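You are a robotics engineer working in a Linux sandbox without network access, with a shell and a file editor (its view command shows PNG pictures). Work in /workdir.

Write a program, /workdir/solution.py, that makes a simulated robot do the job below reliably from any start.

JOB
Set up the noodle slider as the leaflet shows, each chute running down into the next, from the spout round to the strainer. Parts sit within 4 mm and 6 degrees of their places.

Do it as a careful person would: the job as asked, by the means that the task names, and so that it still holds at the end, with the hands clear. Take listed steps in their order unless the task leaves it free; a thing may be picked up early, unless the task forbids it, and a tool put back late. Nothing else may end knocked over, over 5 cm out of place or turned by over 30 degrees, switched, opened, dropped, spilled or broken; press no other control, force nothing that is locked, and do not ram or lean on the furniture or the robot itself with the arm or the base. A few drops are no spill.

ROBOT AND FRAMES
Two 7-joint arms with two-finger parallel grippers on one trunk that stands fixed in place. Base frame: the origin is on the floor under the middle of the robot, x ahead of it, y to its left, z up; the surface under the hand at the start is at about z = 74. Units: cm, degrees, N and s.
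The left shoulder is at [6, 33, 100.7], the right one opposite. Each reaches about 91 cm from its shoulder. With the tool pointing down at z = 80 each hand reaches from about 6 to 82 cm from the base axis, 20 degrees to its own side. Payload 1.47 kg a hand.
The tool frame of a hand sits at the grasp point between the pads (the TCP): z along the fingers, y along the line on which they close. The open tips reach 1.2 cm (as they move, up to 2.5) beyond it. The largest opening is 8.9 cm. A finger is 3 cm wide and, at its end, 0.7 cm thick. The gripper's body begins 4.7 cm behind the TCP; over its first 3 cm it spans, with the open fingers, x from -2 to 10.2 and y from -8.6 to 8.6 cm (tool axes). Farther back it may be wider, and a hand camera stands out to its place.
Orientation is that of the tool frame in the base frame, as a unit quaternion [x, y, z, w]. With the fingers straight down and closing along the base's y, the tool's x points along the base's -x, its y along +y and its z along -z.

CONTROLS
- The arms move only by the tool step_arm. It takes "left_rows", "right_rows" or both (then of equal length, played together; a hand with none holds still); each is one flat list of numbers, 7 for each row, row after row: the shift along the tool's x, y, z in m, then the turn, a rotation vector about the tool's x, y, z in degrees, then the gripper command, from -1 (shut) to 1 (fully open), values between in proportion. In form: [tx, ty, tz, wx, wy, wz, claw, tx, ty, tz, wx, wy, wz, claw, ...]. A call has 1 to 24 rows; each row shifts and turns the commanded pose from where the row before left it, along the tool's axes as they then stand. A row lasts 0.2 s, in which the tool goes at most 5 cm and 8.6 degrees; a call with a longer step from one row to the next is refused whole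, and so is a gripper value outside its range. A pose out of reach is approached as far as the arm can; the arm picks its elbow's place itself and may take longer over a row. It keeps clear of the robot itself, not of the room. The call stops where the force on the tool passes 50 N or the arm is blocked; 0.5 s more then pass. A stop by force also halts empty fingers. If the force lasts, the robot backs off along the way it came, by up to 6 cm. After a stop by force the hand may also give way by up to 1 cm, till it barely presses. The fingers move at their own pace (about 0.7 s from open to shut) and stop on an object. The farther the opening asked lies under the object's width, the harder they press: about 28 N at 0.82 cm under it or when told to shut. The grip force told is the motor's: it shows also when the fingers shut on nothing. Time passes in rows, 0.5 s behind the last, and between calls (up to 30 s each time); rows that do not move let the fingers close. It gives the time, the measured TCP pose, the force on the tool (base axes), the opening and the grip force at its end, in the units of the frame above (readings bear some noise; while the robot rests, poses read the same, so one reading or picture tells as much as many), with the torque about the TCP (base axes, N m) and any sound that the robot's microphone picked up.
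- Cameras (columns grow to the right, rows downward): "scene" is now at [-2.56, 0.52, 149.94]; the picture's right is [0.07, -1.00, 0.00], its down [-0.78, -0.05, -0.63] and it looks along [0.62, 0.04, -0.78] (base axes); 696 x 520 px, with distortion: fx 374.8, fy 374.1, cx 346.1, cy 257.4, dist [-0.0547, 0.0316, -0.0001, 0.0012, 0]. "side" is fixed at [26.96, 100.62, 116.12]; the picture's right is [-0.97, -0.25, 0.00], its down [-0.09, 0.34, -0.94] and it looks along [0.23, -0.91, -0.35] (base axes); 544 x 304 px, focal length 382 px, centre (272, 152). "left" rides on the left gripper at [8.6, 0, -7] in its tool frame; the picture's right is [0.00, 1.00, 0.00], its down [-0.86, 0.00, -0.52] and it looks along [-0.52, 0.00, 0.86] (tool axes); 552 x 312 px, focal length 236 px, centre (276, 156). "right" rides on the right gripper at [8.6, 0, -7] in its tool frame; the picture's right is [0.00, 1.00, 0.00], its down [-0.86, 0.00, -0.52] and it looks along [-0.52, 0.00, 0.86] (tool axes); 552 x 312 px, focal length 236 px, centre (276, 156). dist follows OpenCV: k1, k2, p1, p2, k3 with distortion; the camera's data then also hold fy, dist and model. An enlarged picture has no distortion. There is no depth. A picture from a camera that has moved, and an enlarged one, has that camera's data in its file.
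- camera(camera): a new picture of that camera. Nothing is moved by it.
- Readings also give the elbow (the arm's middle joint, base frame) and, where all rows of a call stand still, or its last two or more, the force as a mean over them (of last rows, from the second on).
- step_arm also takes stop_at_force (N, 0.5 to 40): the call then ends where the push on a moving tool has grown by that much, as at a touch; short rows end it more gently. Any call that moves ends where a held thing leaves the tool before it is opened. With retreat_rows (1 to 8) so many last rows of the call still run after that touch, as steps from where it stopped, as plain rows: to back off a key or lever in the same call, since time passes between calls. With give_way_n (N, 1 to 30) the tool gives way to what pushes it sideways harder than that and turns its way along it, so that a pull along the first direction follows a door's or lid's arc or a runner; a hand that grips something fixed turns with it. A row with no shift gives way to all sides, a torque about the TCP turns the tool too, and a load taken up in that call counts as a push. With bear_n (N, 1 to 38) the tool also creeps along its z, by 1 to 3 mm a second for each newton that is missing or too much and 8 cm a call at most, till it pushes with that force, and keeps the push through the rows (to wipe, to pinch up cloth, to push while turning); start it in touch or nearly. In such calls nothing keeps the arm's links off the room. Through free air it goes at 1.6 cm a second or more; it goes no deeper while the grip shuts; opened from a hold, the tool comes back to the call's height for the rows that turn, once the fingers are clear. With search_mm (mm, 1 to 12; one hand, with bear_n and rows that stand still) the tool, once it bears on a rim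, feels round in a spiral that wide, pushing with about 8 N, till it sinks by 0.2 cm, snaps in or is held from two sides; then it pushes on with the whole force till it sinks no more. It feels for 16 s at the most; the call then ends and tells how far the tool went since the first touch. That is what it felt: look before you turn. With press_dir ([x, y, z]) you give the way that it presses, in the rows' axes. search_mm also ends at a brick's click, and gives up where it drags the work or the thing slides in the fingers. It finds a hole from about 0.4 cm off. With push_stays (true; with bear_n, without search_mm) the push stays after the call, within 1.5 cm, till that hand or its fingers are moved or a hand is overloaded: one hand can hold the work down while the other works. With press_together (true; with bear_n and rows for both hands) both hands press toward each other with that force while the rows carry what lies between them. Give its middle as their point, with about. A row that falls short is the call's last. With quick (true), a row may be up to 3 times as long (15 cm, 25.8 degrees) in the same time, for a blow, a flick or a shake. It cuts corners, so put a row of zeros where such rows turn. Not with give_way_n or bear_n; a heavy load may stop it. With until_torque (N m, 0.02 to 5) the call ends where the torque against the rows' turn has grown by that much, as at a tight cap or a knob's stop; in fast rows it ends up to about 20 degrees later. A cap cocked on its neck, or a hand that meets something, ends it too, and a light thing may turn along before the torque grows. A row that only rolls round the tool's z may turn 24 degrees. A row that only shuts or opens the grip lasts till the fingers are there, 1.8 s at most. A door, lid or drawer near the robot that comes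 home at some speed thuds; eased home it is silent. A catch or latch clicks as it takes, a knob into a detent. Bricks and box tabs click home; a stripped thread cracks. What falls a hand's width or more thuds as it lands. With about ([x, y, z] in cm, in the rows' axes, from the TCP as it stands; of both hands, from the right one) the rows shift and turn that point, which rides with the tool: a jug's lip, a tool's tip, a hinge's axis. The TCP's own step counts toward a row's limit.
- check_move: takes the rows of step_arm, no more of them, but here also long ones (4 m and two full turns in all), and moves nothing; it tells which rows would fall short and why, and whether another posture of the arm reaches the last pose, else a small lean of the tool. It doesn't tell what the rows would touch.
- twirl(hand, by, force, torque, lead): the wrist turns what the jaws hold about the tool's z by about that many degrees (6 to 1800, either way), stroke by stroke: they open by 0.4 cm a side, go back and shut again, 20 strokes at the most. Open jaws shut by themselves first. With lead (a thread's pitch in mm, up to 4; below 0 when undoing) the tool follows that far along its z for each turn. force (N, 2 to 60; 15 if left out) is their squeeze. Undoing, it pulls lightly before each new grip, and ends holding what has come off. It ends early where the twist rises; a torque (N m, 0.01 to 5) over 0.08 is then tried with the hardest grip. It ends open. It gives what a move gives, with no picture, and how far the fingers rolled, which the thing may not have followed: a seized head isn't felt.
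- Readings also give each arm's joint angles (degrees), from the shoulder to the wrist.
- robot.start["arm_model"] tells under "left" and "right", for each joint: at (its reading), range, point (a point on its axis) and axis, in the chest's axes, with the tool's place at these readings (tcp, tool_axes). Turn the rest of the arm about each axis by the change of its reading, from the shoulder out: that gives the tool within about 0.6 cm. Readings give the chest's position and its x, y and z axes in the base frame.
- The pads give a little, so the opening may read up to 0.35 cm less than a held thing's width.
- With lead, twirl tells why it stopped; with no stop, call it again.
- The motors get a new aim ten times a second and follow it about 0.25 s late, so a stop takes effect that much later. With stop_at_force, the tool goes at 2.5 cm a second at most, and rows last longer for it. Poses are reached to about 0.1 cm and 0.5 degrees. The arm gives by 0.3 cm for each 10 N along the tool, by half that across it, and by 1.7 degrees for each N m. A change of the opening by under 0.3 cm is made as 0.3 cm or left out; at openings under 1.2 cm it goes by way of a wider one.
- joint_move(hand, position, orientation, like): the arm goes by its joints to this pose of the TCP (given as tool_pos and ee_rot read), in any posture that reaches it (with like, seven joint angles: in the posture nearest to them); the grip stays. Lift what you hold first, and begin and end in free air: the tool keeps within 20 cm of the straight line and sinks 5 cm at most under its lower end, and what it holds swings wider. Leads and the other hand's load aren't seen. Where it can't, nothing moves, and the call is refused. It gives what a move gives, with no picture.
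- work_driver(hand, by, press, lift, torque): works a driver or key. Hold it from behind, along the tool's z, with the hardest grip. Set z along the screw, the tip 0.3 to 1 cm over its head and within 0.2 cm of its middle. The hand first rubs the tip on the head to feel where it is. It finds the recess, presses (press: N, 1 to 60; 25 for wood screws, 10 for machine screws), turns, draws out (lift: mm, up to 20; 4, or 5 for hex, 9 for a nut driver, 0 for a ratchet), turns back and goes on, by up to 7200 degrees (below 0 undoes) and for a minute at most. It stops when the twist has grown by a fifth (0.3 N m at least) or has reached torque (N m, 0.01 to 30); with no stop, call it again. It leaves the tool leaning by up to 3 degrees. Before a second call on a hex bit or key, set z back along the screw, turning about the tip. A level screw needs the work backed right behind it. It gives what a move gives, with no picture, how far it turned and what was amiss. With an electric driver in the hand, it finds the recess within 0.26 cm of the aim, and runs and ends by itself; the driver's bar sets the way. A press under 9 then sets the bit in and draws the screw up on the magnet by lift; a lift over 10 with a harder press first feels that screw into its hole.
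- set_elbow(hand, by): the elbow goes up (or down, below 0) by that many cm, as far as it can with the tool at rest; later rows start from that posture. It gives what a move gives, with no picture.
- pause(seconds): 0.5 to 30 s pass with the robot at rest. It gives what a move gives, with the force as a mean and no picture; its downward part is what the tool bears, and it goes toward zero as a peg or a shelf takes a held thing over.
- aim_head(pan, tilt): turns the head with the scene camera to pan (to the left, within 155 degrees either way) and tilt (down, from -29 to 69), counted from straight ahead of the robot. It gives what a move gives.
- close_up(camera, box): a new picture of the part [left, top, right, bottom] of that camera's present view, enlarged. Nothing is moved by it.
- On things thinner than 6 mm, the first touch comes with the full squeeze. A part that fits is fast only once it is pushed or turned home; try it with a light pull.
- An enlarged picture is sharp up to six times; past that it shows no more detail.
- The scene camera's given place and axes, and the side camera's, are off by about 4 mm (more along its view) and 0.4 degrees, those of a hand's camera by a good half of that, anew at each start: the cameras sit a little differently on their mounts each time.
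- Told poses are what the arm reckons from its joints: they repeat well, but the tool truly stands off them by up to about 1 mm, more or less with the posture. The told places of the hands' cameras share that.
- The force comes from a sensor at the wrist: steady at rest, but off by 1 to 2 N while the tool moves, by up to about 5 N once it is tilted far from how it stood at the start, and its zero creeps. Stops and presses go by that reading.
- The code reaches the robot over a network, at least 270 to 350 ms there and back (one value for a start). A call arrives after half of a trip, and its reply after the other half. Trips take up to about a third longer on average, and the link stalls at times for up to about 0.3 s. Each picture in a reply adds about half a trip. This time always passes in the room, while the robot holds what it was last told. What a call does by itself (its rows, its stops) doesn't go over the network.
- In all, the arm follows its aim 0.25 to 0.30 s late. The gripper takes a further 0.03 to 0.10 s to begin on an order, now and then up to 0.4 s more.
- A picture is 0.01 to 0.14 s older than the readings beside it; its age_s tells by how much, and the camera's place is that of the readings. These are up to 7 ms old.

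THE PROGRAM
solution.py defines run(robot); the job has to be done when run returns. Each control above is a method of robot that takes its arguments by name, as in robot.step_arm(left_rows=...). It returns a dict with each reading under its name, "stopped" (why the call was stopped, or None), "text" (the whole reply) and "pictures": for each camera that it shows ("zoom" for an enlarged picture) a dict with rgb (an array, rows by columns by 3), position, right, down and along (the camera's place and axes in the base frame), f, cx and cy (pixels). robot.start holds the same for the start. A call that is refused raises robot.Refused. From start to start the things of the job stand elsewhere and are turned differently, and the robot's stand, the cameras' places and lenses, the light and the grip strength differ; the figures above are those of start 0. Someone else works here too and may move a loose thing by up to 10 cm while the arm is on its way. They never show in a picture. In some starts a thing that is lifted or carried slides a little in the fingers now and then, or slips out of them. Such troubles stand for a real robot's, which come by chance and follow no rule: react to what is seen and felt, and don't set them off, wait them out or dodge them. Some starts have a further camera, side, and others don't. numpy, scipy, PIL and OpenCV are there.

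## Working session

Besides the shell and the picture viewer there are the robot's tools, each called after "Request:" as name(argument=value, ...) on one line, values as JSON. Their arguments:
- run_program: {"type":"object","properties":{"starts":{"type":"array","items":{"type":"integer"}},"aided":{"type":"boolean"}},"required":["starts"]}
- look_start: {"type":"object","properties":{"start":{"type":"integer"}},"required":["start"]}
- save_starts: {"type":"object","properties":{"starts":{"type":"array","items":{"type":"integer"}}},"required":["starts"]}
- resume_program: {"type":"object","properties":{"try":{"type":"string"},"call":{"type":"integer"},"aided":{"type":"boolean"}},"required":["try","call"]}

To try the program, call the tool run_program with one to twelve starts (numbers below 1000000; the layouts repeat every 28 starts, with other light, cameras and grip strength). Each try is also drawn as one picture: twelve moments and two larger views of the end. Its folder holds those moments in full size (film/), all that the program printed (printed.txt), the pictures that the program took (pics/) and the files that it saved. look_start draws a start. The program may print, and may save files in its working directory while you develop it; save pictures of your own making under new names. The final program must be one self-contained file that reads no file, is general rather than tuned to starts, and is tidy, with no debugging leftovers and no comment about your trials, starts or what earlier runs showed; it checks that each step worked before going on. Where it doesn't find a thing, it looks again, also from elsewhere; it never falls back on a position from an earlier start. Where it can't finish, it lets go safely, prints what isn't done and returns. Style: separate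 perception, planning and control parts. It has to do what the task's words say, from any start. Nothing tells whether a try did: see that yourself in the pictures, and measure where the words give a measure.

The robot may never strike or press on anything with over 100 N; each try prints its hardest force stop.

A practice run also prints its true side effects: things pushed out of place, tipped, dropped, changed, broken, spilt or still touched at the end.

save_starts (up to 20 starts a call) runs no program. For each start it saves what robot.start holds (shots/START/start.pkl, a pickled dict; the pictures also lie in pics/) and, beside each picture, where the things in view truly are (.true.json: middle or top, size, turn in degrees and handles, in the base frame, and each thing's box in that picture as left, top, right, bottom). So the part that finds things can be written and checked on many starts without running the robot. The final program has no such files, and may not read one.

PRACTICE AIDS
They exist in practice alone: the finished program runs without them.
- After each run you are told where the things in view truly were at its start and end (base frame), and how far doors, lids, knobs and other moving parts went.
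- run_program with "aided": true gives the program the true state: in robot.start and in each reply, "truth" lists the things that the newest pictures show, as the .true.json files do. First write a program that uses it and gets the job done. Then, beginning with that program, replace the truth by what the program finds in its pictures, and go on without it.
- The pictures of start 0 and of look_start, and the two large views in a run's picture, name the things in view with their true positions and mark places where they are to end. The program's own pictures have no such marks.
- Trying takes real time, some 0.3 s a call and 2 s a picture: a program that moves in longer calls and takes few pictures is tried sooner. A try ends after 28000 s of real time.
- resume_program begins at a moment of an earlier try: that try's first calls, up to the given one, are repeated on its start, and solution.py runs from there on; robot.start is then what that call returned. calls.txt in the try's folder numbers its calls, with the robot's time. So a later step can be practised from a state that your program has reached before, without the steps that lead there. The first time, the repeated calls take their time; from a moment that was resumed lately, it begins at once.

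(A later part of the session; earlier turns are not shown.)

View /workdir/runs/017_start0/film.png

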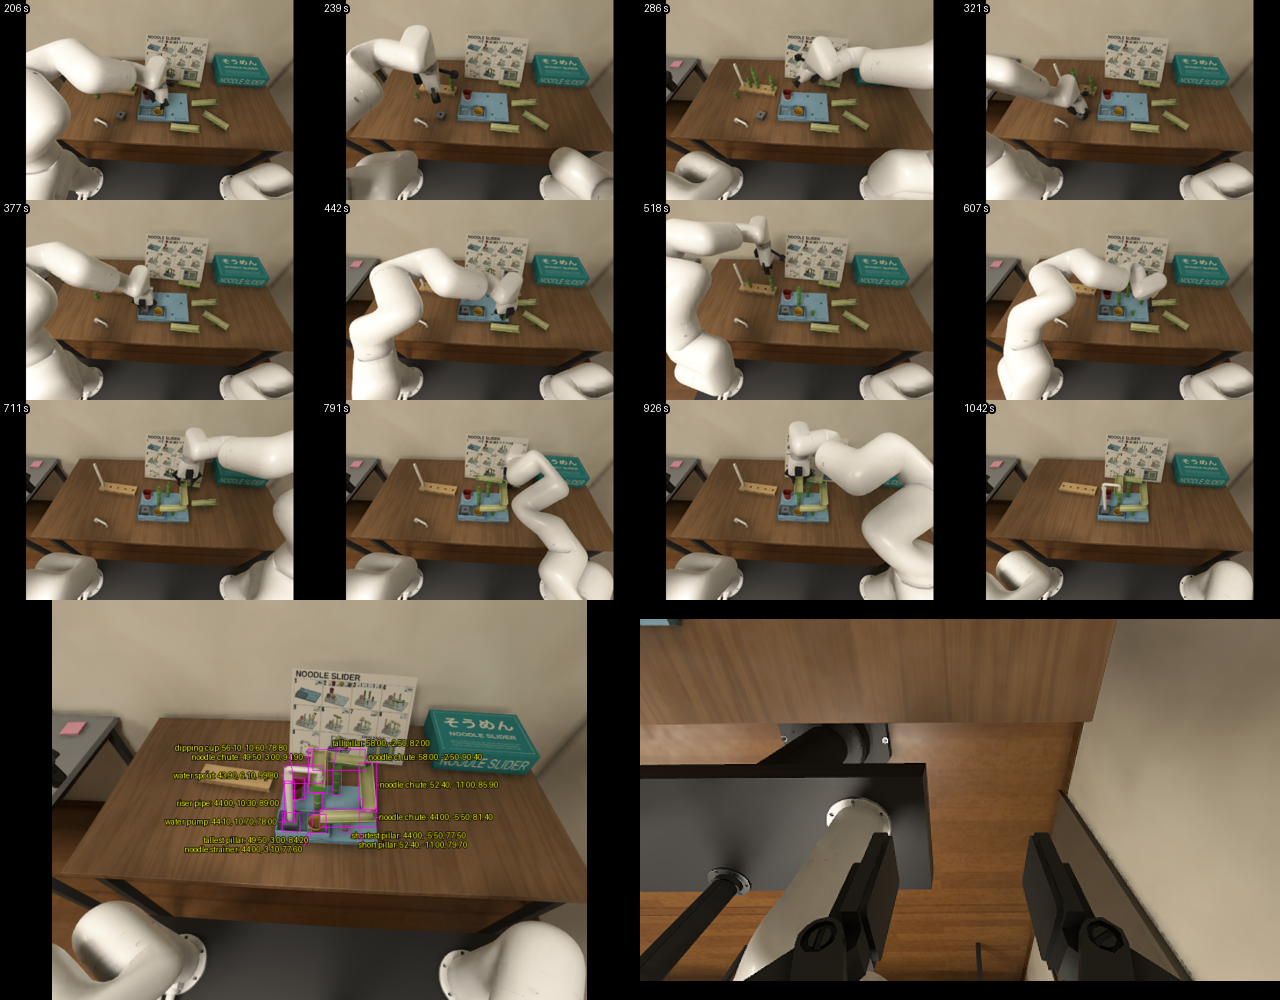

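```bash
cd /workdir && tail -n +150 runs/017_start0/detail.txt; cat src/00_head.py src/10_geometry.py src/20_models.py src/25_parts.py
```

```text
   hold v [112, 113] q 0.72 s 0.36 c 0.72 d[ 0.02 -0.   -0.1 ] r[-0.  -0.1 -0.1]
   hold v [114, 115] q 0.71 s 0.35 c 0.71 d[ 0.01  0.   -0.  ] r[ 0.1  0.  -0. ]
   lowered [ 0.02 -0.01  0.02] call 355 [-0.06, 0.1, 0.0]
poke 0.95 [ 0.02 -0.02  1.14] [ 0.  -0.3  3. ] [-0.03, 0.06, 0.0]
poke -0.2 [0.47 0.03 1.12] [-0.6 -1.2 22.4] [-0.11, -0.06, 0.0]
   hold v [116, 117] q 0.71 s 0.35 c 0.71 d[-0.05  0.    0.  ] r[0.1 0.  0.1]
   lowered [-0.01 -0.01 -0.04] call 363 [-0.06, 0.08, 0.0]
poke 0.95 [0.06 0.03 1.12] [-0.3 -0.3  3.5] [-0.03, 0.03, 0.0]
poke -0.2 [0.38 0.1  1.12] [-0.1 -1.3 21.7] [-0.13, -0.02, 0.0]
   lowered [ 0.03 -0.   -0.04] call 368 [-0.03, 0.08, 0.01]
poke 0.95 [0.06 0.03 1.13] [-0.2 -0.2  2.9] [0.01, 0.04, 0.0]
poke -0.2 [0.46 0.07 1.11] [-0.2 -0.5 22.4] [-0.2, -0.08, 0.0]
   lowered [ 0.01 -0.02  0.05] call 373 [-0.06, 0.0, 0.01]
poke 0.95 [ 0.05 -0.01  1.11] [ 0.4 -0.2  4.3] [-0.02, 0.01, 0.0]
poke -0.2 [0.43 0.09 1.12] [ 0.4 -1.1 22.3] [-0.17, -0.04, -0.01]
   lowered [ 0.02  0.03 -0.01] call 378 [-0.06, 0.03, 0.0]
poke 0.95 [0.09 0.06 1.12] [ 0.1 -0.3  3.4] [-0.03, 0.05, 0.0]
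poke -0.2 [0.49 0.12 1.11] [-0.1 -1.3 22.4] [-0.14, -0.08, -0.01]
   lowered [-0.02 -0.06  0.07] call 387 [-0.04, 0.08, 0.01]
poke 0.95 [ 0.09 -0.02  1.13] [-0.2 -0.5  3.9] [-0.01, 0.05, 0.0]
poke -0.2 [0.5  0.07 1.13] [-0.3 -0.7 21.9] [-0.16, -0.05, 0.0]
   lowered [-0.03 -0.01  0.06] call 396 [-0.01, 0.07, 0.0]
poke 0.95 [ 0.03 -0.02  1.11] [-0.4  0.3  3.2] [-0.01, 0.01, 0.0]
poke -0.2 [0.5  0.06 1.12] [-0.2 -0.9 22.3] [-0.1, -0.04, -0.01]
   lowered [0.   0.06 0.01] call 405 [-0.03, 0.04, 0.0]
poke 0.95 [0.   0.07 1.13] [ 0.3 -0.2  2.8] [0.0, 0.08, 0.0]
poke -0.2 [0.45 0.2  1.1 ] [-0.2 -1.  22.8] [-0.16, -0.08, -0.01]
   hold v [118, 119] q 0.71 s 0.35 c 0.71 d[0.   0.   0.01] r[ 0.  -0.1  0.1]
   lowered [0.02 0.01 0.03] call 413 [-0.02, 0.04, 0.0]
poke 0.95 [-0.   -0.07  0.88] [0.1 0.1 0. ] [-0.03, 0.06, 0.0]
poke -0.2 [ 0.01 -0.01 -0.16] [0.2 0.1 2.1] [0.02, 0.02, 0.0]
   opening 5.76 -> 5.73 F [0.3, 0.5, 0.5]
   left at J [ 81  26 -54  82  20  83  26] model J7 39 elbow off 7
   measure v [120, 121] q 0.84 s 0.43 c 0.84 d[-0.04 -0.02  0.07] r[ 0.   0.2 -0.2]
   MISS 0.13 cm 0.4 deg
== riser pipe call 419 t 932.6
   measure v [122, 123] q 0.99 s 0.61 c 0.66 d[-0.18 -0.03  0.06] r[ 0.3  0.1 -0. ]
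   plan left cost 0.0 lean 0 J [  14   28  -33   76   15   79 -101] model J7 -92 elbow off 5
   feel False d[-0.02 -0.05  0.01] r[-0.  -0.  -0.1] F [-0.1, 0.0, 0.0] M [0.01, -0.01, 0.01]
   measure v [124, 125] q 0.94 s 0.36 c 0.55 d[ 0.   -0.01 -0.12] r[-0. -0.  0.]
   opening 0.00 -> 1.89 F [-0.4, 0.3, 0.0]
   seat v [126, 127] q 0.74 s 0.31 c -1.00 d[0.02 0.05 0.  ] r[ 0.  -0.  -0.4]
   hold v [128, 129] q 0.81 s 0.38 c 0.81 d[-0.07 -0.05  0.05] r[-0.1  0.2  0.2]
   hold v [130, 131] q 0.78 s 0.36 c 0.77 d[-0.   -0.01  0.  ] r[-0.  -0.   0.2]
   lowered [0.02 0.   0.03] call 447 [0.0, -0.03, 0.01]
poke 0.95 [-0.01 -0.03  0.89] [0.2 0.1 0.2] [-0.02, 0.0, 0.02]
poke -0.2 [ 0.03 -0.08  0.18] [-1.1  0.2  7. ] [0.09, 0.1, 0.01]
   opening 3.49 -> 3.45 F [-0.3, -0.1, -0.1]
   left at J [ 48  -8 -16 112  -2  75 -43] model J7 -45 elbow off 1
   measure v [132, 133] q 0.92 s 0.52 c 0.57 d[0.01 0.11 0.05] r[ 0.2 -0.1 -0.5]
   MISS 0.12 cm 0.3 deg
== spout call 453 t 987.6
   measure v [134, 135] q 1.00 s 0.68 c 0.99 d[-0.27 -0.37 -0.06] r[ 0.2 -0.2  0.1]
   plan left cost 4.2 lean 24 J [ 14   1 -39 138  18  61  30] model J7 31 elbow off 0
   feel False d[-0.02  0.05 -0.02] r[-0.   0.3  0.2] F [-0.5, 0.5, -0.1] M [-0.06, -0.06, 0.05]
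   measure v [136, 137] q 0.97 s 0.47 c 0.54 d[-0.04 -0.01  0.02] r[-0.1  0.2  0. ]
   opening 0.00 -> 2.21 F [-0.2, 0.0, -0.5]
   seat v [138, 139] q 0.95 s 0.58 c -1.00 d[-0.    0.12 -0.16] r[ 0.  -0.1  0.3]
   hold v [140, 141] q 0.83 s 0.36 c 0.83 d[ 0.01 -0.05  0.04] r[-0.2 -0.4 -0.1]
   hold v [142, 143] q 0.82 s 0.34 c 0.72 d[-0.01  0.05  0.03] r[ 0.1  0.4 -0. ]
   lowered [ 0.02 -0.02 -0.02] call 475 [-0.03, -0.04, 0.03]
poke 0.95 [ 0.01 -0.01  0.94] [-0.2  0.1 -0.4] [-0.06, -0.05, 0.04]
poke -0.2 [ 0.06 -0.02 -0.06] [-0.4 -0.2  2.7] [-0.07, -0.07, 0.05]
   opening 3.81 -> 3.84 F [-0.3, 0.2, -0.2]
   left at J [ 26 -17 -11 120  21  72 101] model J7 98 elbow off 2
   measure v [144, 145] q 0.74 s 0.35 c 0.74 d[-0.22 -0.14 -0.14] r[0.3 0.1 0. ]
   MISS 0.30 cm 0.6 deg
"""Sets up the noodle slider as its leaflet shows.

Sections: geometry, part models, perception, planning, control, the job.
Lengths are in cm, angles in degrees, poses are 4 x 4 matrices in the base frame.
"""
import itertools
from dataclasses import dataclass, field
from functools import cache, cached_property

import cv2
import numpy as np
from scipy.ndimage import gaussian_filter1d
from scipy.optimize import least_squares
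from scipy.spatial.transform import Rotation


# ------------------------------------------------------------------ geometry

X, Y, Z = np.eye(3)


def unit(v):
    v = np.asarray(v, float)
    return v / np.maximum(np.linalg.norm(v, axis=-1, keepdims=True), 1e-12)


def make_pose(position=(0, 0, 0), rotation=None):
    pose = np.eye(4)
    pose[:3, 3] = position
    if rotation is not None:
        pose[:3, :3] = rotation
    return pose


def shift(x=0.0, y=0.0, z=0.0):
    return make_pose((x, y, z))


def turn(axis, degrees=1.0):
    """The pose that turns by the rotation vector axis * degrees."""
    return make_pose(rotation=cv2.Rodrigues(np.radians(degrees) * np.asarray(axis, float))[0])


def invert(pose):
    return make_pose(-pose[:3, :3].T @ pose[:3, 3], pose[:3, :3].T)


def apply(pose, points):
    return np.asarray(points, float) @ pose[:3, :3].T + pose[:3, 3]


def rotation_vector(pose):
    return np.degrees(Rotation.from_matrix(pose[:3, :3]).as_rotvec())


def angle_between(a, b):
    cosine = (np.sum(a[:3, :3] * b[:3, :3]) - 1) / 2
    return np.degrees(np.arccos(np.clip(cosine, -1, 1)))


def distance_between(a, b):
    return np.linalg.norm(a[:3, 3] - b[:3, 3])


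def heading(vector):
    return np.degrees(np.arctan2(vector[1], vector[0]))


def tilt_of(pose):
    return np.degrees(np.arccos(np.clip(pose[2, 2], -1, 1)))


def wrap(degrees, period=360.0):
    return (degrees + period / 2) % period - period / 2


def nudged(pose, change, pivot=(0, 0, 0)):
    """The pose shifted by change[:3] and turned by change[3:] about its own point pivot."""
    centre = apply(pose, pivot)
    return shift(*(centre + change[:3])) @ turn(change[3:]) @ shift(*-centre) @ pose


class Shape:
    """A triangle mesh with a colour on each face, made of closed pieces."""

    def __init__(self, pieces):
        corners, faces, colours, self.hulls = [], [], [], []
        for piece_corners, piece_faces, piece_colours in pieces:
            faces.append(piece_faces + sum(map(len, corners)))
            corners.append(piece_corners)
            colours += piece_colours
            self.hulls.append(piece_corners)
        self.corners, self.faces = np.vstack(corners), np.vstack(faces)
        self.colours = np.array(colours)
        a, b, c = self.corners[self.faces].transpose(1, 0, 2)
        self.normals = unit(np.cross(b - a, c - a))
        self.offsets = np.sum(self.normals * a, axis=1)
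        self.low, self.high = self.corners.min(0), self.corners.max(0)
        self.centre = (self.low + self.high) / 2
        self.radius = np.linalg.norm(self.corners - self.centre, axis=1).max()
        self._find_edges()

    def _find_edges(self):
        owner = {(f[i], f[(i + 1) % 3]): k for k, f in enumerate(self.faces.tolist()) for i in range(3)}
        table = np.array([(a, b, k, owner[b, a]) for (a, b), k in owner.items() if a < b])
        bend = np.sum(self.normals[table[:, 2]] * self.normals[table[:, 3]], axis=1)
        painted = self.colours[table[:, 2]] != self.colours[table[:, 3]]
        keep = (bend < 0.9995) | painted
        self.edges, self.edge_faces = table[keep, :2], table[keep, 2:]
        self.creases = ((bend < 0.75) | painted)[keep]

    @cached_property
    def cloud(self):
        """Points all over the surface, closer together on small shapes."""
        spacing = np.clip(self.radius / 22, 0.45, 1.5)
        points = []
        for triangle in self.corners[self.faces]:
            count = int(np.ptp(triangle, axis=0).max() / spacing * 1.5) + 1
            a, b = np.nonzero(np.add.outer(np.arange(count + 1), np.arange(count + 1)) <= count)
            points.append(np.column_stack([a, b, count - a - b]) / count @ triangle)
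        points = np.vstack(points)
        points = points[np.argsort(-points[:, 2], kind="stable")]
        return points[np.unique(np.round(points / spacing), axis=0, return_index=True)[1]]

    @cached_property
    def boxes(self):
        return np.array([(hull.min(0), hull.max(0)) for hull in self.hulls])


def loft(rings, colours, closed=False):
    """A piece through a row of convex outlines; colours go by band and by side of the outline."""
    rings = np.asarray(rings, float)
    count, sides = rings.shape[:2]
    bands = count if closed else count - 1
    paint = np.broadcast_to(colours, (bands, sides))
    faces, face_colours = [], []
    for k, i in itertools.product(range(bands), range(sides)):
        here, there, j = k * sides, (k + 1) % count * sides, (i + 1) % sides
        faces += [(here + i, here + j, there + j), (here + i, there + j, there + i)]
        face_colours += [paint[k, i]] * 2
    if not closed:
        last = (count - 1) * sides
        for i in range(1, sides - 1):
            faces += [(0, i + 1, i), (last, last + i, last + i + 1)]
            face_colours += [paint[0, 0], paint[-1, 0]]
    corners, faces = rings.reshape(-1, 3), np.array(faces)
    if np.linalg.det(corners[faces]).sum() < 0:
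        faces = faces[:, ::-1]
    return corners, faces, face_colours


def circle(radius, z, sides=24):
    angles = np.arange(sides) * 2 * np.pi / sides
    return np.column_stack([radius * np.cos(angles), radius * np.sin(angles), np.full(sides, z)])


def rectangle(half_x, half_y, z):
    return np.array([[half_x, half_y, z], [-half_x, half_y, z], [-half_x, -half_y, z], [half_x, -half_y, z]])


def lathe(profile, colours, closed=False):
    return loft([circle(r, z) for r, z in profile], np.reshape(colours, (-1, 1)), closed)


def squared(profile, colours, closed=False):
    return loft([rectangle(h, h, z) for h, z in profile], np.reshape(colours, (-1, 1)), closed)


def block(low, high, colour):
    (x0, y0, z0), (x1, y1, z1) = low, high
    return loft([[(x1, y1, z), (x0, y1, z), (x0, y0, z), (x1, y0, z)] for z in (z0, z1)], colour)


def moved(piece, pose):
    return apply(pose, piece[0]), piece[1], piece[2]


# --------------------------------------------------------------- part models

WOOD, BEECH, BLUE, GREEN, PALE, RED, YELLOW, GREY, WHITE, DARK, TEAL = range(11)

PEG_LENGTH = 1.3
PEG_HALF = 0.59
HOLE_HALF = 0.625
PLATE_TOP = 2.0
RIM_HEIGHT = 0.75
PILLAR_LENGTHS = (5.6, 10.1, 14.6, 19.1)
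RISER_LENGTH = 20.6
PUMP_HEIGHT = 4.0
TROUGH = shift(z=3.87) @ turn(Y, 7.1)

# Places on the base, in its own frame: x along its long side, the tank towards -x and -y.
CUP_SEAT = shift(-10.6, 5.65, PLATE_TOP)
STRAINER_SEAT = shift(-3.1, -6.35, PLATE_TOP)
PUMP_SEAT = shift(-10.6, -6.35, PLATE_TOP)
PILLAR_HOLES = [shift(4.0, 0.65) @ turn(Z, 90 * k) @ shift(1.5, -7.0, PLATE_TOP) for k in range(4)]


def hole_mark(pose):
    return moved(squared([(HOLE_HALF, 0), (HOLE_HALF, 0.003)], DARK), pose)


def socket(half, height, colour):
    return squared([(HOLE_HALF, 1.4), (HOLE_HALF, 0), (half, 0), (half, height)], colour)


def base_shape():
    floor, top = PLATE_TOP, RIM_HEIGHT
    ring = lathe([(2.6, 0), (2.6, top), (2.3, top), (2.3, 0)], WHITE, closed=True)
    frame = squared([(2.55, 0), (2.55, top), (2.25, top), (2.25, 0)], WHITE, closed=True)
    tank = loft([rectangle(7.8, 3.9, floor), rectangle(7.8, 3.9, 5.2), rectangle(7.5, 3.6, 5.2),
                 rectangle(7.5, 3.6, floor)], BLUE, closed=True)
    return Shape([block((-15, -10.65, 0), (15, 10.65, floor), BLUE), moved(tank, shift(-6.9, -6.35)),
                  moved(ring, CUP_SEAT), moved(ring, STRAINER_SEAT), moved(frame, PUMP_SEAT),
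                  *map(hole_mark, PILLAR_HOLES)])


def rod_shape(length, radius, colour, nodes=0):
    """A round rod with a square peg on each end and, as a bamboo pillar, pale nodes."""
    profile, colours = [(radius, PEG_LENGTH)], []
    for k in range(nodes):
        z = PEG_LENGTH + (k + 0.5) * (length - 2 * PEG_LENGTH) / nodes
        profile += [(radius, z - 0.14), (radius + 0.05, z), (radius, z + 0.14)]
        colours += [colour, PALE, PALE]
    body = lathe(profile + [(radius, length - PEG_LENGTH)], colours + [colour])
    peg = [(PEG_HALF - 0.14, 0), (PEG_HALF, 0.24), (PEG_HALF, PEG_LENGTH)]
    return Shape([body, squared(peg, colour), squared([(h, length - z) for h, z in peg], colour)])


def chute_shape():
    """Its socket stands on the origin; the trough runs down towards +x and is closed at -x."""
    back, front, inner, outer = -7.6, 7.75, 1.8, 2.1
    arc = [(np.cos(a), -np.sin(a)) for a in np.linspace(0, np.pi, 15)]
    trough = [[(x, r * c, r * s) for x, r in ((back, inner), (front, inner), (front, outer), (back, outer))]
              for c, s in arc]
    wall = [[(x, inner * c, inner * s) for c, s in arc] for x in (back, back + 0.3)]
    return Shape([moved(loft(trough, [PALE, PALE, GREEN, GREEN]), TROUGH), moved(loft(wall, GREEN), TROUGH),
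                  socket(1.19, 1.85, GREEN)])


def spout_shape():
    """Its socket stands on the origin and its nozzle at +x."""
    span, level = 7.6, 3.25
    quarter = np.linspace(0, 90, 5)
    rising = [shift(z=2.2)] + [shift(0.75, 0, level - 0.75) @ turn(Y, a) @ shift(-0.75) for a in quarter]
    falling = [shift(span - 1.1, 0, level - 1.1) @ turn(Y, 90 + a) @ shift(-1.1) for a in quarter]
    path = rising + falling + [shift(span, 0, 1.2) @ turn(Y, 180)]
    tube = loft([apply(pose, circle(0.71, 0, 16)) for pose in path], WHITE)
    nozzle = moved(lathe([(0.91, 0), (0.91, 1.2)], WHITE), shift(span))
    shape = Shape([tube, nozzle, socket(1.11, 2.2, WHITE)])
    shape.hulls[:1] = [tube[0][:6 * 16], tube[0][5 * 16:7 * 16], tube[0][6 * 16:]]
    return shape


def bowl_shape(height, colour):
    """A cup or strainer: straight up to its waist, flaring from there to the rim, which is eased inside."""
    foot, waist, rim, wall = 2.24, 0.8, 2.8, 0.31
    eased = [(rim - wall + r, height - z) for r, z in ((0.02, 0), (0.005, 0.008), (-0.005, 0.024))]
    return Shape([lathe([(foot, 0), (foot, waist), (rim, height), *eased, (foot - wall, waist), (foot - wall, 0.33)], colour)])


def pump_shape():
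    return Shape([squared([(2.2, 0), (2.2, PUMP_HEIGHT), (HOLE_HALF, PUMP_HEIGHT), (HOLE_HALF, 2.6)], GREY)])


def holder_shape():
    return Shape([block((-13, -3.6, 0), (13, 3.6, 2), BEECH),
                  *(hole_mark(shift(x, 0, 2)) for x in np.linspace(-10.8, 10.8, 5))])


def leaflet_shape():
    """A card that leans back on its stand; its lower edge lies along x, the stand at +y."""
    return Shape([loft([[(x, 0, 0), (x, 19.3, 0), (x, 19.3, 26.5)] for x in (-21, 21)], WHITE)])


def carton_shape():
    return Shape([block((-17, -11.5, 0), (17, 11.5, 9.5), TEAL)])


def finger_reach(opening):
    """How far the finger tips lie beyond the TCP; they swing on a parallel linkage."""
    return np.sqrt(5.5 ** 2 - (opening / 2 - 0.9) ** 2) - 3.0


def finger_boxes(opening):
    """The fingers and their links as (low, high) corners in the tool frame."""
    tip, inner = finger_reach(opening), opening / 2
    one = np.array([[(-1.55, inner, tip - 4.0), (1.55, inner + 0.7, tip)],
                    [(-0.8, inner + 0.7, tip - 4.0), (0.8, inner + 1.4, tip - 0.85)],
                    [(-1.3, inner + 0.3, tip - 6.6), (1.3, inner + 2.6, tip - 4.0)],
                    [(-0.7, inner + 2.0, -8.5), (0.7, 5.0 + 0.42 * opening, tip - 5.2)]])
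    return np.concatenate([one, np.sort(one * (1, -1, 1), axis=1)])


HAND_BOXES = np.array([[(-2.4, -5.4, -8.0), (2.6, 5.4, -4.5)], [(-3.6, -5.3, -15.0), (3.6, 5.3, -8.0)],
                       [(-5.7, -1.9, -12.2), (-3.0, 1.9, -7.8)], [(-3.8, -5.2, -18.0), (3.8, 5.2, -15.0)],
                       [(7.2, -1.5, -10.0), (11.0, 1.5, -6.0)], [(3.6, -0.7, -13.0), (8.0, 0.7, -8.6)]])


@cache
def finger_shape(opening):
    return Shape([block(low, high, DARK) for low, high in finger_boxes(opening)])



DOWN = make_pose(rotation=np.diag([-1.0, 1.0, -1.0]))
LEANS = (0, 12, -12, 24, -24, 36, -36, 48, -48)


@dataclass
class Grasp:
    pose: np.ndarray      # the tool in the part's frame
    width: float          # of the part between the pads
    cost: float

    @property
    def opening(self):
        return min(self.width + 2.4, 8.8)


def grasps_at(point, width, depth, headings, leans=LEANS):
    """Grasps from above whose finger tips pass the point by depth, leaning about the closing line."""
    back = shift(z=depth - finger_reach(width))
    return [Grasp(shift(*point) @ turn(Z, yaw) @ turn(Y, lean) @ DOWN @ back, width, abs(lean) / 24)
            for yaw in headings for lean in leans]


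@dataclass(eq=False)
class Kind:
    shape: Shape
    turns: int = 1                                    # how often it repeats in a turn about its z
    headings: range = (0,)                            # the turns in which it is searched for
    lookalikes: tuple = (0,)                          # turns about its middle that look much the same
    grasps: list = field(default_factory=list)
    marks: list = field(default_factory=list)         # (point, radius): where its pose shows best
    entry: float = PEG_LENGTH                         # how deep it goes into its seat

    def symmetries(self):
        return [turn(Z, 360 * k / self.turns) for k in range(self.turns)]

    def nearest(self, pose, other):
        """Of the poses that are the same as this one by symmetry, the nearest to the other."""
        return min((pose @ symmetry for symmetry in self.symmetries()), key=lambda same: angle_between(same, other))


def rod_kind(length, radius, colour, nodes=0):
    hold = min(1.3, (length - 2 * PEG_LENGTH) / 3)
    grasps = grasps_at((0, 0, length - PEG_LENGTH - hold), 2 * radius, hold, range(0, 360, 15))
    marks = [((0, 0, length - 1.5), 2.6), ((0, 0, 1.5), 2.6)] if length > 7 else [((0, 0, length / 2), 3.6)]
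    return Kind(rod_shape(length, radius, colour, nodes), 4, (0,), (0, 30, 60), grasps, marks)


def bowl_kind(height, colour, hold):
    grasps = grasps_at((0, 0, height), 5.5, hold, range(0, 360, 15))
    return Kind(bowl_shape(height, colour), 24, (0,), (0,), grasps, [((0, 0, height / 2), 4.6)], RIM_HEIGHT)


BASE = Kind(base_shape(), 1, range(0, 360, 10), (0, 180))
HOLDER = Kind(holder_shape(), 2, range(0, 180, 10))
LEAFLET = Kind(leaflet_shape(), 1, range(-140, -39, 5))
CARTON = Kind(carton_shape(), 2, range(0, 180, 10))
PILLARS = [rod_kind(length, 1.1, GREEN, k + 1) for k, length in enumerate(PILLAR_LENGTHS)]
RISER = rod_kind(RISER_LENGTH, 0.95, WHITE)
CUP = bowl_kind(5.42, RED, 1.6)
STRAINER = bowl_kind(3.02, YELLOW, 0.75)
PUMP = Kind(pump_shape(), 4, range(0, 90, 15), (0,), grasps_at((0, 0, PUMP_HEIGHT - 0.8), 4.4, 0.6, range(0, 360, 90)),
            [((0, 0, 2.5), 4.4)], RIM_HEIGHT)
CHUTE = Kind(chute_shape(), 1, range(0, 360, 15), (0, 180), grasps_at((0, 0, 3.87), 4.2, 1.6, (0, 180)),
             [((-4.2, 0, 3.8), 4.6), ((4.2, 0, 2.8), 4.6)])
SPOUT = Kind(spout_shape(), 1, range(0, 360, 15), (0, 180), grasps_at((0, 0, 1.7), 2.22, 0.9, (0, 180)) +
             grasps_at((0, 0, 2.2), 2.22, 0.5, (0, 180), (24, -24, 36, -36)), [((0.6, 0, 2), 3.2), ((6.6, 0, 2), 3.2)])


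@dataclass(eq=False)
class Thing:
    name: str
    kind: Kind
    pose: np.ndarray = None
    step: "Step" = None           # the step by which it is mounted

    @property
    def body(self):
        return self.kind.shape, self.pose

    @property
    def centre(self):
        return apply(self.pose, self.kind.shape.centre)


@dataclass(eq=False)
class Step:
    name: str
    kind: Kind
    seat: np.ndarray              # the part's place on its carrier
    carrier: "Step" = None        # None stands for the base

    @property
    def place(self):
        """The part's place on the base."""
        return self.seat if self.carrier is None else self.carrier.place @ self.seat


def leaflet_steps():
    """Cup, strainer and pump, the pillars, the chutes from the lowest up, the riser, the spout."""
    sunk = shift(z=-PEG_LENGTH)
    pump = Step("pump", PUMP, PUMP_SEAT)
    pillars = [Step(f"{size} pillar", kind, hole @ sunk)
               for size, kind, hole in zip(("shortest", "short", "tall", "tallest"), PILLARS, PILLAR_HOLES)]
    chutes = [Step(f"chute on the {pillar.name}", CHUTE, shift(z=length) @ sunk @ turn(Z, 180), pillar)
              for pillar, length in zip(pillars, PILLAR_LENGTHS)]
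    riser = Step("riser pipe", RISER, shift(z=PUMP_HEIGHT) @ sunk, pump)
    return [Step("dipping cup", CUP, CUP_SEAT), Step("strainer", STRAINER, STRAINER_SEAT), pump,
            pillars[0], *pillars[:0:-1], *chutes, riser, Step("spout", SPOUT, shift(z=RISER_LENGTH) @ sunk, riser)]
```

```bash
cd /workdir && cat src/30_perception.py src/35_eyes.py
```

```text
# ---------------------------------------------------------------- perception

# A tone is log(red / green), log(blue / green) and log brightness; these count from the table's.
TABLE_TONE = np.array([0.26, -0.36, 4.35])
PALETTE = [(WOOD, 0.0, 0.0, 0.0), (WOOD, -0.12, 0.16, 0.25), (BEECH, -0.08, -0.02, 0.48),
           (BLUE, -0.49, 0.43, 0.5), (GREEN, -0.55, -0.40, -0.25), (PALE, -0.26, -0.04, 0.45),
           (RED, 0.70, 0.12, -0.95), (YELLOW, -0.02, -0.60, -0.1), (GREY, -0.26, 0.32, -0.1),
           (WHITE, -0.23, 0.26, 0.6), (DARK, -0.18, 0.24, -1.15), (TEAL, -1.25, 0.30, -0.25)]
NOTHING = -1


def tone_of(rgb):
    logs = np.log(np.maximum(rgb, 0) + 8)
    return np.stack([logs[..., 0] - logs[..., 1], logs[..., 2] - logs[..., 1], logs.mean(-1)], -1)


def table_tone(rgb, expected):
    """The table's tone in a picture, or the expected one where little of the table shows."""
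    tones = tone_of(rgb[::4, ::4].astype(np.float32)).reshape(-1, 3)
    found = np.array(expected, float)
    for width in (0.16, 0.1):
        alike = np.linalg.norm(tones[:, :2] - found[:2], axis=1) < width
        if alike.mean() < 0.08:
            return np.array(expected, float)
        found = np.median(tones[alike], axis=0)
    return found


def camera_pose(picture):
    axes = np.column_stack([picture["right"], picture["down"], picture["along"]])
    left, _, right = np.linalg.svd(axes)
    return make_pose(picture["position"], left @ right)


class View:
    """A picture without distortion, the pose of its camera and the table's tone in it."""

    def __init__(self, picture, pose, tone):
        self.rgb = np.asarray(picture["rgb"], np.float32)
        self.focal, self.middle = picture["f"], np.array([picture["cx"], picture["cy"]]) - 0.5
        self.size = np.array(self.rgb.shape[1::-1])
        self.pose, self.tone = pose, tone
        self.screens = []         # (shape, pose) of what stood in the way in this view alone

    def pixels(self, local):
        return self.middle + self.focal * local[..., :2] / np.maximum(local[..., 2:], 0.5)

    def project(self, points):
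        return self.pixels(apply(invert(self.pose), points))

    def rays(self, pixels):
        flat = (np.asarray(pixels, float) - self.middle) / self.focal
        return np.concatenate([flat, np.ones_like(flat[..., :1])], -1)

    def on_level(self, pixels, z):
        """Where the rays through these pixels meet the level plane at z."""
        ways = self.rays(pixels) @ self.pose[:3, :3].T
        return self.pose[:3, 3] + ways * (z - self.pose[2, 3]) / np.minimum(ways[..., 2:], -1e-3)

    def shows(self, pixels, border=3):
        return np.all((pixels >= border) & (pixels <= self.size - 1 - border), axis=-1)

    def likeness(self, rgb, spread=0.08, shade=0.5):
        """How like each colour of the palette these pixel values are, from 0 to 1."""
        tones = tone_of(rgb)
        width = spread ** 2 + (2.2 * np.exp(-tones[..., 2])) ** 2
        tones = tones - self.tone.astype(np.float32)
        result = np.zeros((TEAL + 1,) + width.shape, np.float32)
        for colour, red, blue, light in PALETTE:
            off = ((tones[..., 0] - red) ** 2 + (tones[..., 1] - blue) ** 2)
            off = off / (width + 0.06 * (red ** 2 + blue ** 2) * (colour in (GREEN, RED, YELLOW, TEAL)))
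            result[colour] = np.maximum(result[colour], np.exp(-0.5 * (off + ((tones[..., 2] - light) / shade) ** 2)))
        return result

    def chance(self, colours, scale):
        """For each pixel of the scaled picture, the chance that it has one of these colours."""
        small = cv2.resize(self.rgb, None, fx=scale, fy=scale, interpolation=cv2.INTER_AREA)
        likeness = self.likeness(small)
        return likeness[list(colours)].sum(0) / (likeness.sum(0) + 1e-3)

    def print_chance(self, scale):
        """The same for printed paper, which is white with fine dark lines all over."""
        grey, white = self.rgb.mean(2), cv2.blur(self.chance([WHITE], 1.0), (5, 5))
        lines = cv2.morphologyEx(grey, cv2.MORPH_BLACKHAT, np.ones((5, 5))) > 0.15 * (grey + 20)
        chance = np.minimum(cv2.blur(lines.astype(np.float32), (9, 9)) / 0.15, 1) * np.minimum(white / 0.4, 1)
        return cv2.resize(chance, None, fx=scale, fy=scale, interpolation=cv2.INTER_AREA)


def cast_rays(rays, bodies):
    """Depth and colour of what each ray meets first; bodies are (shape, pose in the camera's frame)."""
    nearness, colours = np.zeros(len(rays)), np.full(len(rays), NOTHING)
    ways = unit(rays)
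    for shape, pose in bodies:
        centre = apply(pose, shape.centre)
        near = np.nonzero(centre @ centre - np.maximum(ways @ centre, 0) ** 2 < shape.radius ** 2)[0]
        if not len(near):
            continue
        facing = np.nonzero(shape.normals @ invert(pose)[:3, 3] > shape.offsets + 1e-4)[0]
        triangles = apply(pose, shape.corners)[shape.faces[facing]].transpose(0, 2, 1)
        solid = np.abs(np.linalg.det(triangles)) > 1e-9
        if not solid.any():
            continue
        inverses = np.linalg.inv(triangles[solid]).astype(np.float32)
        a, b, c = (rays[near].astype(np.float32) @ inverses[:, k].T for k in range(3))
        hits = (a + b + c) * (np.minimum(np.minimum(a, b), c) >= -1e-6)
        first = hits.argmax(1)
        found = hits[np.arange(len(near)), first]
        closer = found > nearness[near]
        nearness[near[closer]] = found[closer]
        colours[near[closer]] = shape.colours[facing[solid][first[closer]]]
    return 1 / np.maximum(nearness, 1e-6), colours


def visible_edges(view, shape, pose, others, most=450):
    """Points on the shape's edges in view, their normals in the picture and the colours on both sides."""
    to_camera = invert(view.pose)
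    local = to_camera @ pose
    front = (shape.normals @ invert(local)[:3, 3] > shape.offsets)[shape.edge_faces]
    edges = shape.edges[(front[:, 0] != front[:, 1]) | (shape.creases & front.any(1))]
    ends = apply(local, shape.corners)[edges]
    ahead = ends[..., 2].min(1) > 1
    edges, ends = edges[ahead], ends[ahead]
    spans = np.diff(view.pixels(ends), axis=1)[:, 0]
    lengths = np.linalg.norm(spans, axis=1)
    marks = np.concatenate([[0], np.cumsum(lengths)])
    at = np.arange(1.5, marks[-1], 3.0)
    k = np.searchsorted(marks, at) - 1
    share = (at - marks[k]) / lengths[k]
    share = (share * ends[k, 0, 2] / (share * ends[k, 0, 2] + (1 - share) * ends[k, 1, 2]))[:, None]
    points = shape.corners[edges[k, 0]] * (1 - share) + shape.corners[edges[k, 1]] * share
    keep = np.nonzero(view.shows(view.pixels(apply(local, points))))[0]
    keep = keep[::1 + len(keep) // (2 * most)]
    points, normals = points[keep], unit(spans[k[keep]])[:, ::-1] * (-1, 1)
    seen = apply(local, points)
    pixels = view.pixels(seen)
    rays = view.rays(np.concatenate([pixels, pixels - 1.7 * normals, pixels + 1.7 * normals]))
    depths, colours = cast_rays(rays, [(shape, local)] + [(s, to_camera @ p) for s, p in (*others, *view.screens)])
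    free = depths[:len(seen)] > seen[:, 2] - 0.06
    return points[free], normals[free], colours.reshape(3, -1)[1:, free]


def edge_candidates(view, pixels, normals, sides, reach, count=4):
    """Offsets along each normal at which the picture has an edge, and how well each suits the colours."""
    half = int(reach) + 4
    steps = np.arange(-half, half + 0.25, 0.5)
    profile = 0
    for aside in (-1.2, 0, 1.2):
        grid = pixels[:, None] + steps[:, None] * normals[:, None] + aside * normals[:, None, ::-1] * (1, -1)
        grid = grid.astype(np.float32)
        profile += cv2.remap(view.rgb, grid[..., 0], grid[..., 1], cv2.INTER_CUBIC, None, cv2.BORDER_REPLICATE) / 3
    slope = 2 * np.linalg.norm(gaussian_filter1d(profile, 1.4, axis=1, order=1), axis=2)
    peaks = (slope >= np.roll(slope, 1, 1)) & (slope > np.roll(slope, -1, 1)) & (np.abs(steps) <= reach)
    contrast = (slope / (profile.mean(2) + 30)) ** 2
    likeness = view.likeness(gaussian_filter1d(profile, 1.0, axis=1), spread=0.13, shade=0.9)
    rows = np.arange(len(pixels))
    weights = peaks * contrast / (contrast + 0.035 ** 2)
    for own, other, lag in ((sides[0], sides[1], 4), (sides[1], sides[0], -4)):
        suits = np.where((own == NOTHING)[:, None], 1 - 0.75 * likeness[other, rows], 0.15 + 0.85 * likeness[own, rows])
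        weights = weights * np.roll(suits, lag, 1)
    best = np.clip(np.argsort(-weights, axis=1)[:, :count], 1, len(steps) - 2)
    before, top, after = (slope[rows[:, None], best + d] for d in (-1, 0, 1))
    fraction = np.clip(0.5 * (before - after) / np.minimum(before - 2 * top + after, -1e-6), -0.5, 0.5)
    return steps[best] + 0.5 * fraction, weights[rows[:, None], best]


@dataclass
class Fit:
    pose: np.ndarray
    quality: float = 0.0      # the share of the outline that lies on edges of the picture
    support: float = 0.0      # the same for all edges, weighted by how well their colours suit
    points: int = 0
    covariance: np.ndarray = None


def align_edges(slopes, offsets, weights, start, widths, tries):
    """The change of the unknowns (each with a unit prior) that brings most points onto candidates."""
    size = len(start)
    spread = np.random.default_rng(0).normal(size=(tries, size)) * np.linspace(0, 1.2, tries)[:, None]
    changes, products = spread, np.einsum("mi,mj->mij", slopes, slopes).reshape(len(slopes), -1)
    trust = min(0.25, 60 / len(slopes))
    for number, width in enumerate(widths):
        misses = offsets - (changes @ slopes.T)[..., None]
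        pull = weights * np.exp(-0.5 * np.minimum((misses / width) ** 2, 40))
        total = pull.sum(2) + 0.06
        if number and number % 3 == 0 and len(changes) > 4:
            scores = trust * np.log(total).sum(1) - 0.5 * np.sum((start + changes) ** 2, axis=1)
            keep = np.argsort(-scores)[:max(4, len(changes) // 2)]
            changes, pull, total = changes[keep], pull[keep], total[keep]
        pull *= (trust / width ** 2 / total)[..., None]
        information = (pull.sum(2) @ products).reshape(-1, size, size) + np.eye(size)
        changes = np.linalg.solve(information, ((pull * offsets).sum(2) @ slopes - start)[..., None])[..., 0]
    best = np.argmax(trust * np.log(total).sum(1) - 0.5 * np.sum((start + changes) ** 2, axis=1))
    return changes[best], information[best]


def fit_pose(views, shape, guess, spread, others=(), axes=None):
    """Fits the shape's edges to the views. spread says how far the guess may be off along and
    about the axes of a frame, by default level ones through the shape's centre."""
    axes = shift(*apply(guess, shape.centre)) if axes is None else axes
    spread, held = np.asarray(spread, float), invert(axes) @ guess

    def pose_at(unknowns):
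        return axes @ nudged(np.eye(4), unknowns * spread) @ held

    unknowns = np.zeros(6)
    for stage, limit in enumerate((45, 7, 3)):
        pose, found = pose_at(unknowns), []
        for view in views:
            points, normals, sides = visible_edges(view, shape, pose, others)
            if len(points) < 3:
                continue
            pixels = view.project(apply(pose, points))
            slopes = np.stack([np.sum((view.project(apply(pose_at(unknowns + step), points)) - pixels) * normals, 1)
                               for step in 0.01 * np.eye(6)], 1) * 100
            reach = np.clip(2.2 * np.percentile(np.linalg.norm(slopes, axis=1), 80), 3, limit)
            found.append((slopes, *edge_candidates(view, pixels, normals, sides, reach), sides[0] != sides[1],
                          np.full(len(points), reach)))
        if sum(len(f[0]) for f in found) < 15:
            return Fit(guess)
        slopes, offsets, weights, outline, reach = map(np.concatenate, zip(*found))
        widths = np.geomspace(max(reach.mean() / 4, 0.8), 0.8 if stage == 0 else 0.55, 13 if stage == 0 else 7)
        change, information = align_edges(slopes, offsets, weights, unknowns, widths, 32 if stage == 0 else 1)
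        unknowns = unknowns + change
    match = np.max(weights * np.exp(-0.5 * ((offsets - (slopes @ change)[:, None]) / 0.9) ** 2), axis=1)
    quality = np.mean(np.minimum(match[outline] / 0.25, 1)) if outline.any() else 0.0
    return Fit(pose_at(unknowns), quality, match.mean(), len(match), np.linalg.inv(information) * np.outer(spread, spread))


def draw_outline(canvas, view, shape, pose, scale, origin=(0, 0)):
    for hull in shape.hulls:
        pixels = (view.project(apply(pose, hull)) + 0.5) * scale - 0.5 - origin
        corners = np.round(np.clip(pixels, -4000, 4000) * 8).astype(np.int32)
        cv2.fillConvexPoly(canvas, cv2.convexHull(corners), 1, cv2.LINE_8, 3)
    return canvas


def match_outline(view, kind, attitudes, level, region, explained):
    """Places where the shape, standing on the level in one of the attitudes, covers a patch of its
    own colours. Gives (score, pose), best first; region(point) says where it may stand."""
    shape, tile, margin = kind.shape, 24, 100
    distance = np.linalg.norm(view.on_level(view.size / 2, level) - view.pose[:3, 3])
    scale = min(1.0, distance / view.focal / max(0.16, shape.radius / 30))
    chance = view.print_chance(scale) if kind is LEAFLET else view.chance(set(shape.colours) - {DARK}, scale)
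    hidden = np.zeros(chance.shape, np.uint8)
    for other, pose in explained:
        draw_outline(hidden, view, other, pose, scale)
    hidden = cv2.dilate(hidden, np.ones((2, 2))) > 0
    evidence = np.pad(chance * ~hidden, margin)
    chance = np.pad(np.where(hidden, np.float32(0.4), chance), margin, constant_values=0.4)
    found = []
    for top, left in itertools.product(range(0, hidden.shape[0], tile), range(0, hidden.shape[1], tile)):
        middle = (np.array([left, top]) + tile / 2 + 0.5) / scale - 0.5
        if evidence[top + margin - 3:top + margin + tile + 3, left + margin - 3:left + margin + tile + 3].sum() < 15:
            continue
        for attitude in attitudes:
            centre = apply(attitude, shape.centre)
            point = view.on_level(middle, level + centre[2])
            depth = apply(invert(view.pose), point)[2]
            half = int(1.25 * shape.radius * view.focal * scale / max(depth, 1)) + 5
            if half > margin - tile or not region(point):
                continue
            origin = np.array([left, top]) + tile // 2 - half
            inside = draw_outline(np.zeros((2 * half + 1,) * 2, np.uint8), view, shape,
                                  shift(*(point - centre)) @ attitude, scale, origin)
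            band = cv2.dilate(inside, np.ones((7, 7))) - inside
            template = (inside / max(inside.sum(), 1) - 0.8 * band / max(band.sum(), 1)).astype(np.float32)
            window = chance[top + margin - half:, left + margin - half:][:tile + 2 * half, :tile + 2 * half]
            _, score, _, (x, y) = cv2.minMaxLoc(cv2.matchTemplate(window, template, cv2.TM_CCORR))
            if score > 0.25:
                point = view.on_level((np.array([left + x, top + y]) + 0.5) / scale - 0.5, level + centre[2])
                found.append((score, shift(*(point - centre)) @ attitude))
    return sorted(found, key=lambda item: -item[0])



def coverage(view, shape, pose, others):
    """The share of the shape that the view shows, and the share of that which has the shape's colours."""
    to_camera = invert(view.pose)
    corners = view.project(apply(pose, shape.corners))
    grid = np.linspace(corners.min(0), corners.max(0), 28)
    pixels = np.stack(np.meshgrid(grid[:, 0], grid[:, 1]), -1).reshape(-1, 2)
    depths, colours = cast_rays(view.rays(pixels), [(shape, to_camera @ pose)])
    total = np.sum(colours != NOTHING)
    keep = (colours != NOTHING) & view.shows(pixels)
    pixels, depths = pixels[keep], depths[keep]
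    pixels = pixels[cast_rays(view.rays(pixels), [(s, to_camera @ p) for s, p in others])[0] > depths]
    if len(pixels) < 5:
        return 0.0, 0.0
    columns, rows = np.round(pixels).astype(int).T
    likeness = view.likeness(view.rgb[rows, columns])
    own = set(shape.colours) | ({WHITE, GREY, DARK} if {WHITE, GREY} & set(shape.colours) else set())
    return len(pixels) / total, np.mean(likeness[list(own)].sum(0) / (likeness.sum(0) + 1e-3))


def fit_kind(views, kind, guess, spread, others, lookalikes=True):
    """The best of the fits that start at the guess and at the turns of it that look alike."""
    middle = shift(*kind.shape.centre)
    guesses = [guess @ middle @ turn(Z, angle) @ invert(middle) for angle in (kind.lookalikes if lookalikes else (0,))]
    return max((fit_pose(views, kind.shape, pose, spread, others) for pose in guesses), key=lambda fit: fit.support)


def credit(views, shape, fit, others):
    """How sure it is, from 0 to 1, that the fitted shape is there."""
    shown, coloured = np.transpose([coverage(view, shape, fit.pose, others) for view in views])
    if shown.sum() < 0.25:
        return 0.0
    return fit.quality * min(np.average(coloured, weights=shown) / 0.7, 1)


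def search(views, kind, level, region, others, hints=()):
    """The most credible place of a thing that stands on the level or at one of the hints: (credit, pose)."""
    attitudes = [turn(Z, yaw) for yaw in kind.headings]
    matches = [match for view in views for match in match_outline(view, kind, attitudes, level, region, others)]
    guesses = []
    for _, pose in sorted(matches, key=lambda match: -match[0]):
        centre = apply(pose, kind.shape.centre)
        if len(guesses) < 4 and all(np.linalg.norm(centre - apply(g, kind.shape.centre)) > 0.4 * kind.shape.radius for g in guesses):
            guesses.append(pose)
    best = 0.0, None
    slack = 0.5 + kind.shape.radius / 25
    for guess in [*hints, *guesses]:
        fit = fit_kind(views, kind, guess, (slack, slack, 0.1, 0.1, 0.1, 7), others)
        best = max(best, (credit(views, kind.shape, fit, others), fit.pose), key=lambda item: item[0])
        if best[0] > 0.85:
            break
    return best


def solve_mount(cameras, fits, pose, pose_spread, mount_spread):
    """The camera's error on its mount, and the base's pose, that best explain fits from several camera poses."""
    centre = BASE.shape.centre
    arm_error = np.diag(np.repeat((0.04, 0.06), 3) ** 2)
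    whiteners = [np.linalg.cholesky(np.linalg.inv(4 * fit.covariance + arm_error)).T for fit in fits]

    def unpack(unknowns):
        return (nudged(np.eye(4), unknowns[:6] * np.repeat(mount_spread, 3)),
                nudged(pose, unknowns[6:] * pose_spread, centre))

    def misses(unknowns):
        error, base = unpack(unknowns)
        found = [camera @ error @ invert(camera) @ fit.pose for camera, fit in zip(cameras, fits)]
        return np.concatenate([unknowns] + [w @ np.r_[apply(f, centre) - apply(base, centre), rotation_vector(f @ invert(base))]
                                            for w, f in zip(whiteners, found)])

    return unpack(least_squares(misses, np.zeros(12), loss="soft_l1", f_scale=2.0).x)


CAMERA_PITCH = 31.16
CAMERA_MOUNT = shift(8.6, 0, -7) @ turn(Y, -CAMERA_PITCH) @ turn(Z, 90)


class Eyes:
    """Takes pictures, and keeps what is known of each camera's mount and colours."""

    def __init__(self, link):
        self.link = link
        self.lenses, self.errors, self.tones = {}, {}, {}
        for camera in ("scene", "left", "right"):
            picture = link.robot.start["pictures"].get(camera) or link.call("camera", camera=camera)["pictures"][camera]
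            self.errors[camera], self.tones[camera] = np.eye(4), table_tone(picture["rgb"], TABLE_TONE)
            self.lenses[camera] = View(picture, camera_pose(picture), self.tones[camera])

    def view(self, camera, box=None):
        whole = box is None
        box = [0, 0, *self.lenses[camera].size] if whole else box
        picture = self.link.call("close_up", camera=camera, box=[int(value) for value in box])["pictures"]["zoom"]
        tone = table_tone(picture["rgb"], self.tones[camera])
        if whole:
            self.tones[camera], self.lenses[camera].pose = tone, camera_pose(picture)
        return View(picture, camera_pose(picture) @ self.errors[camera], tone)

    def view_of(self, camera, point, radius):
        """An enlarged view of the ball round the point."""
        lens = self.lenses[camera]
        if camera in SHOULDERS:
            lens.pose = self.link.tool_pose(camera) @ CAMERA_MOUNT
        local = apply(invert(lens.pose @ self.errors[camera]), point)
        zoom = np.clip(lens.size[1] / 2 * local[2] / (radius * lens.focal), 1, 5)
        size = np.round(lens.size / zoom)
        corner = np.clip(np.round(lens.pixels(local) - size / 2), 0, lens.size - size)
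        return self.view(camera, [*corner, *(corner + size)])

    def views_of(self, camera, kind, pose):
        return [self.view_of(camera, apply(pose, point), radius) for point, radius in kind.marks]

    def tool_in(self, camera, view):
        """The tool's pose as a hand's view tells it, which is finer than the readings."""
        return view.pose @ invert(CAMERA_MOUNT @ self.errors[camera])
```

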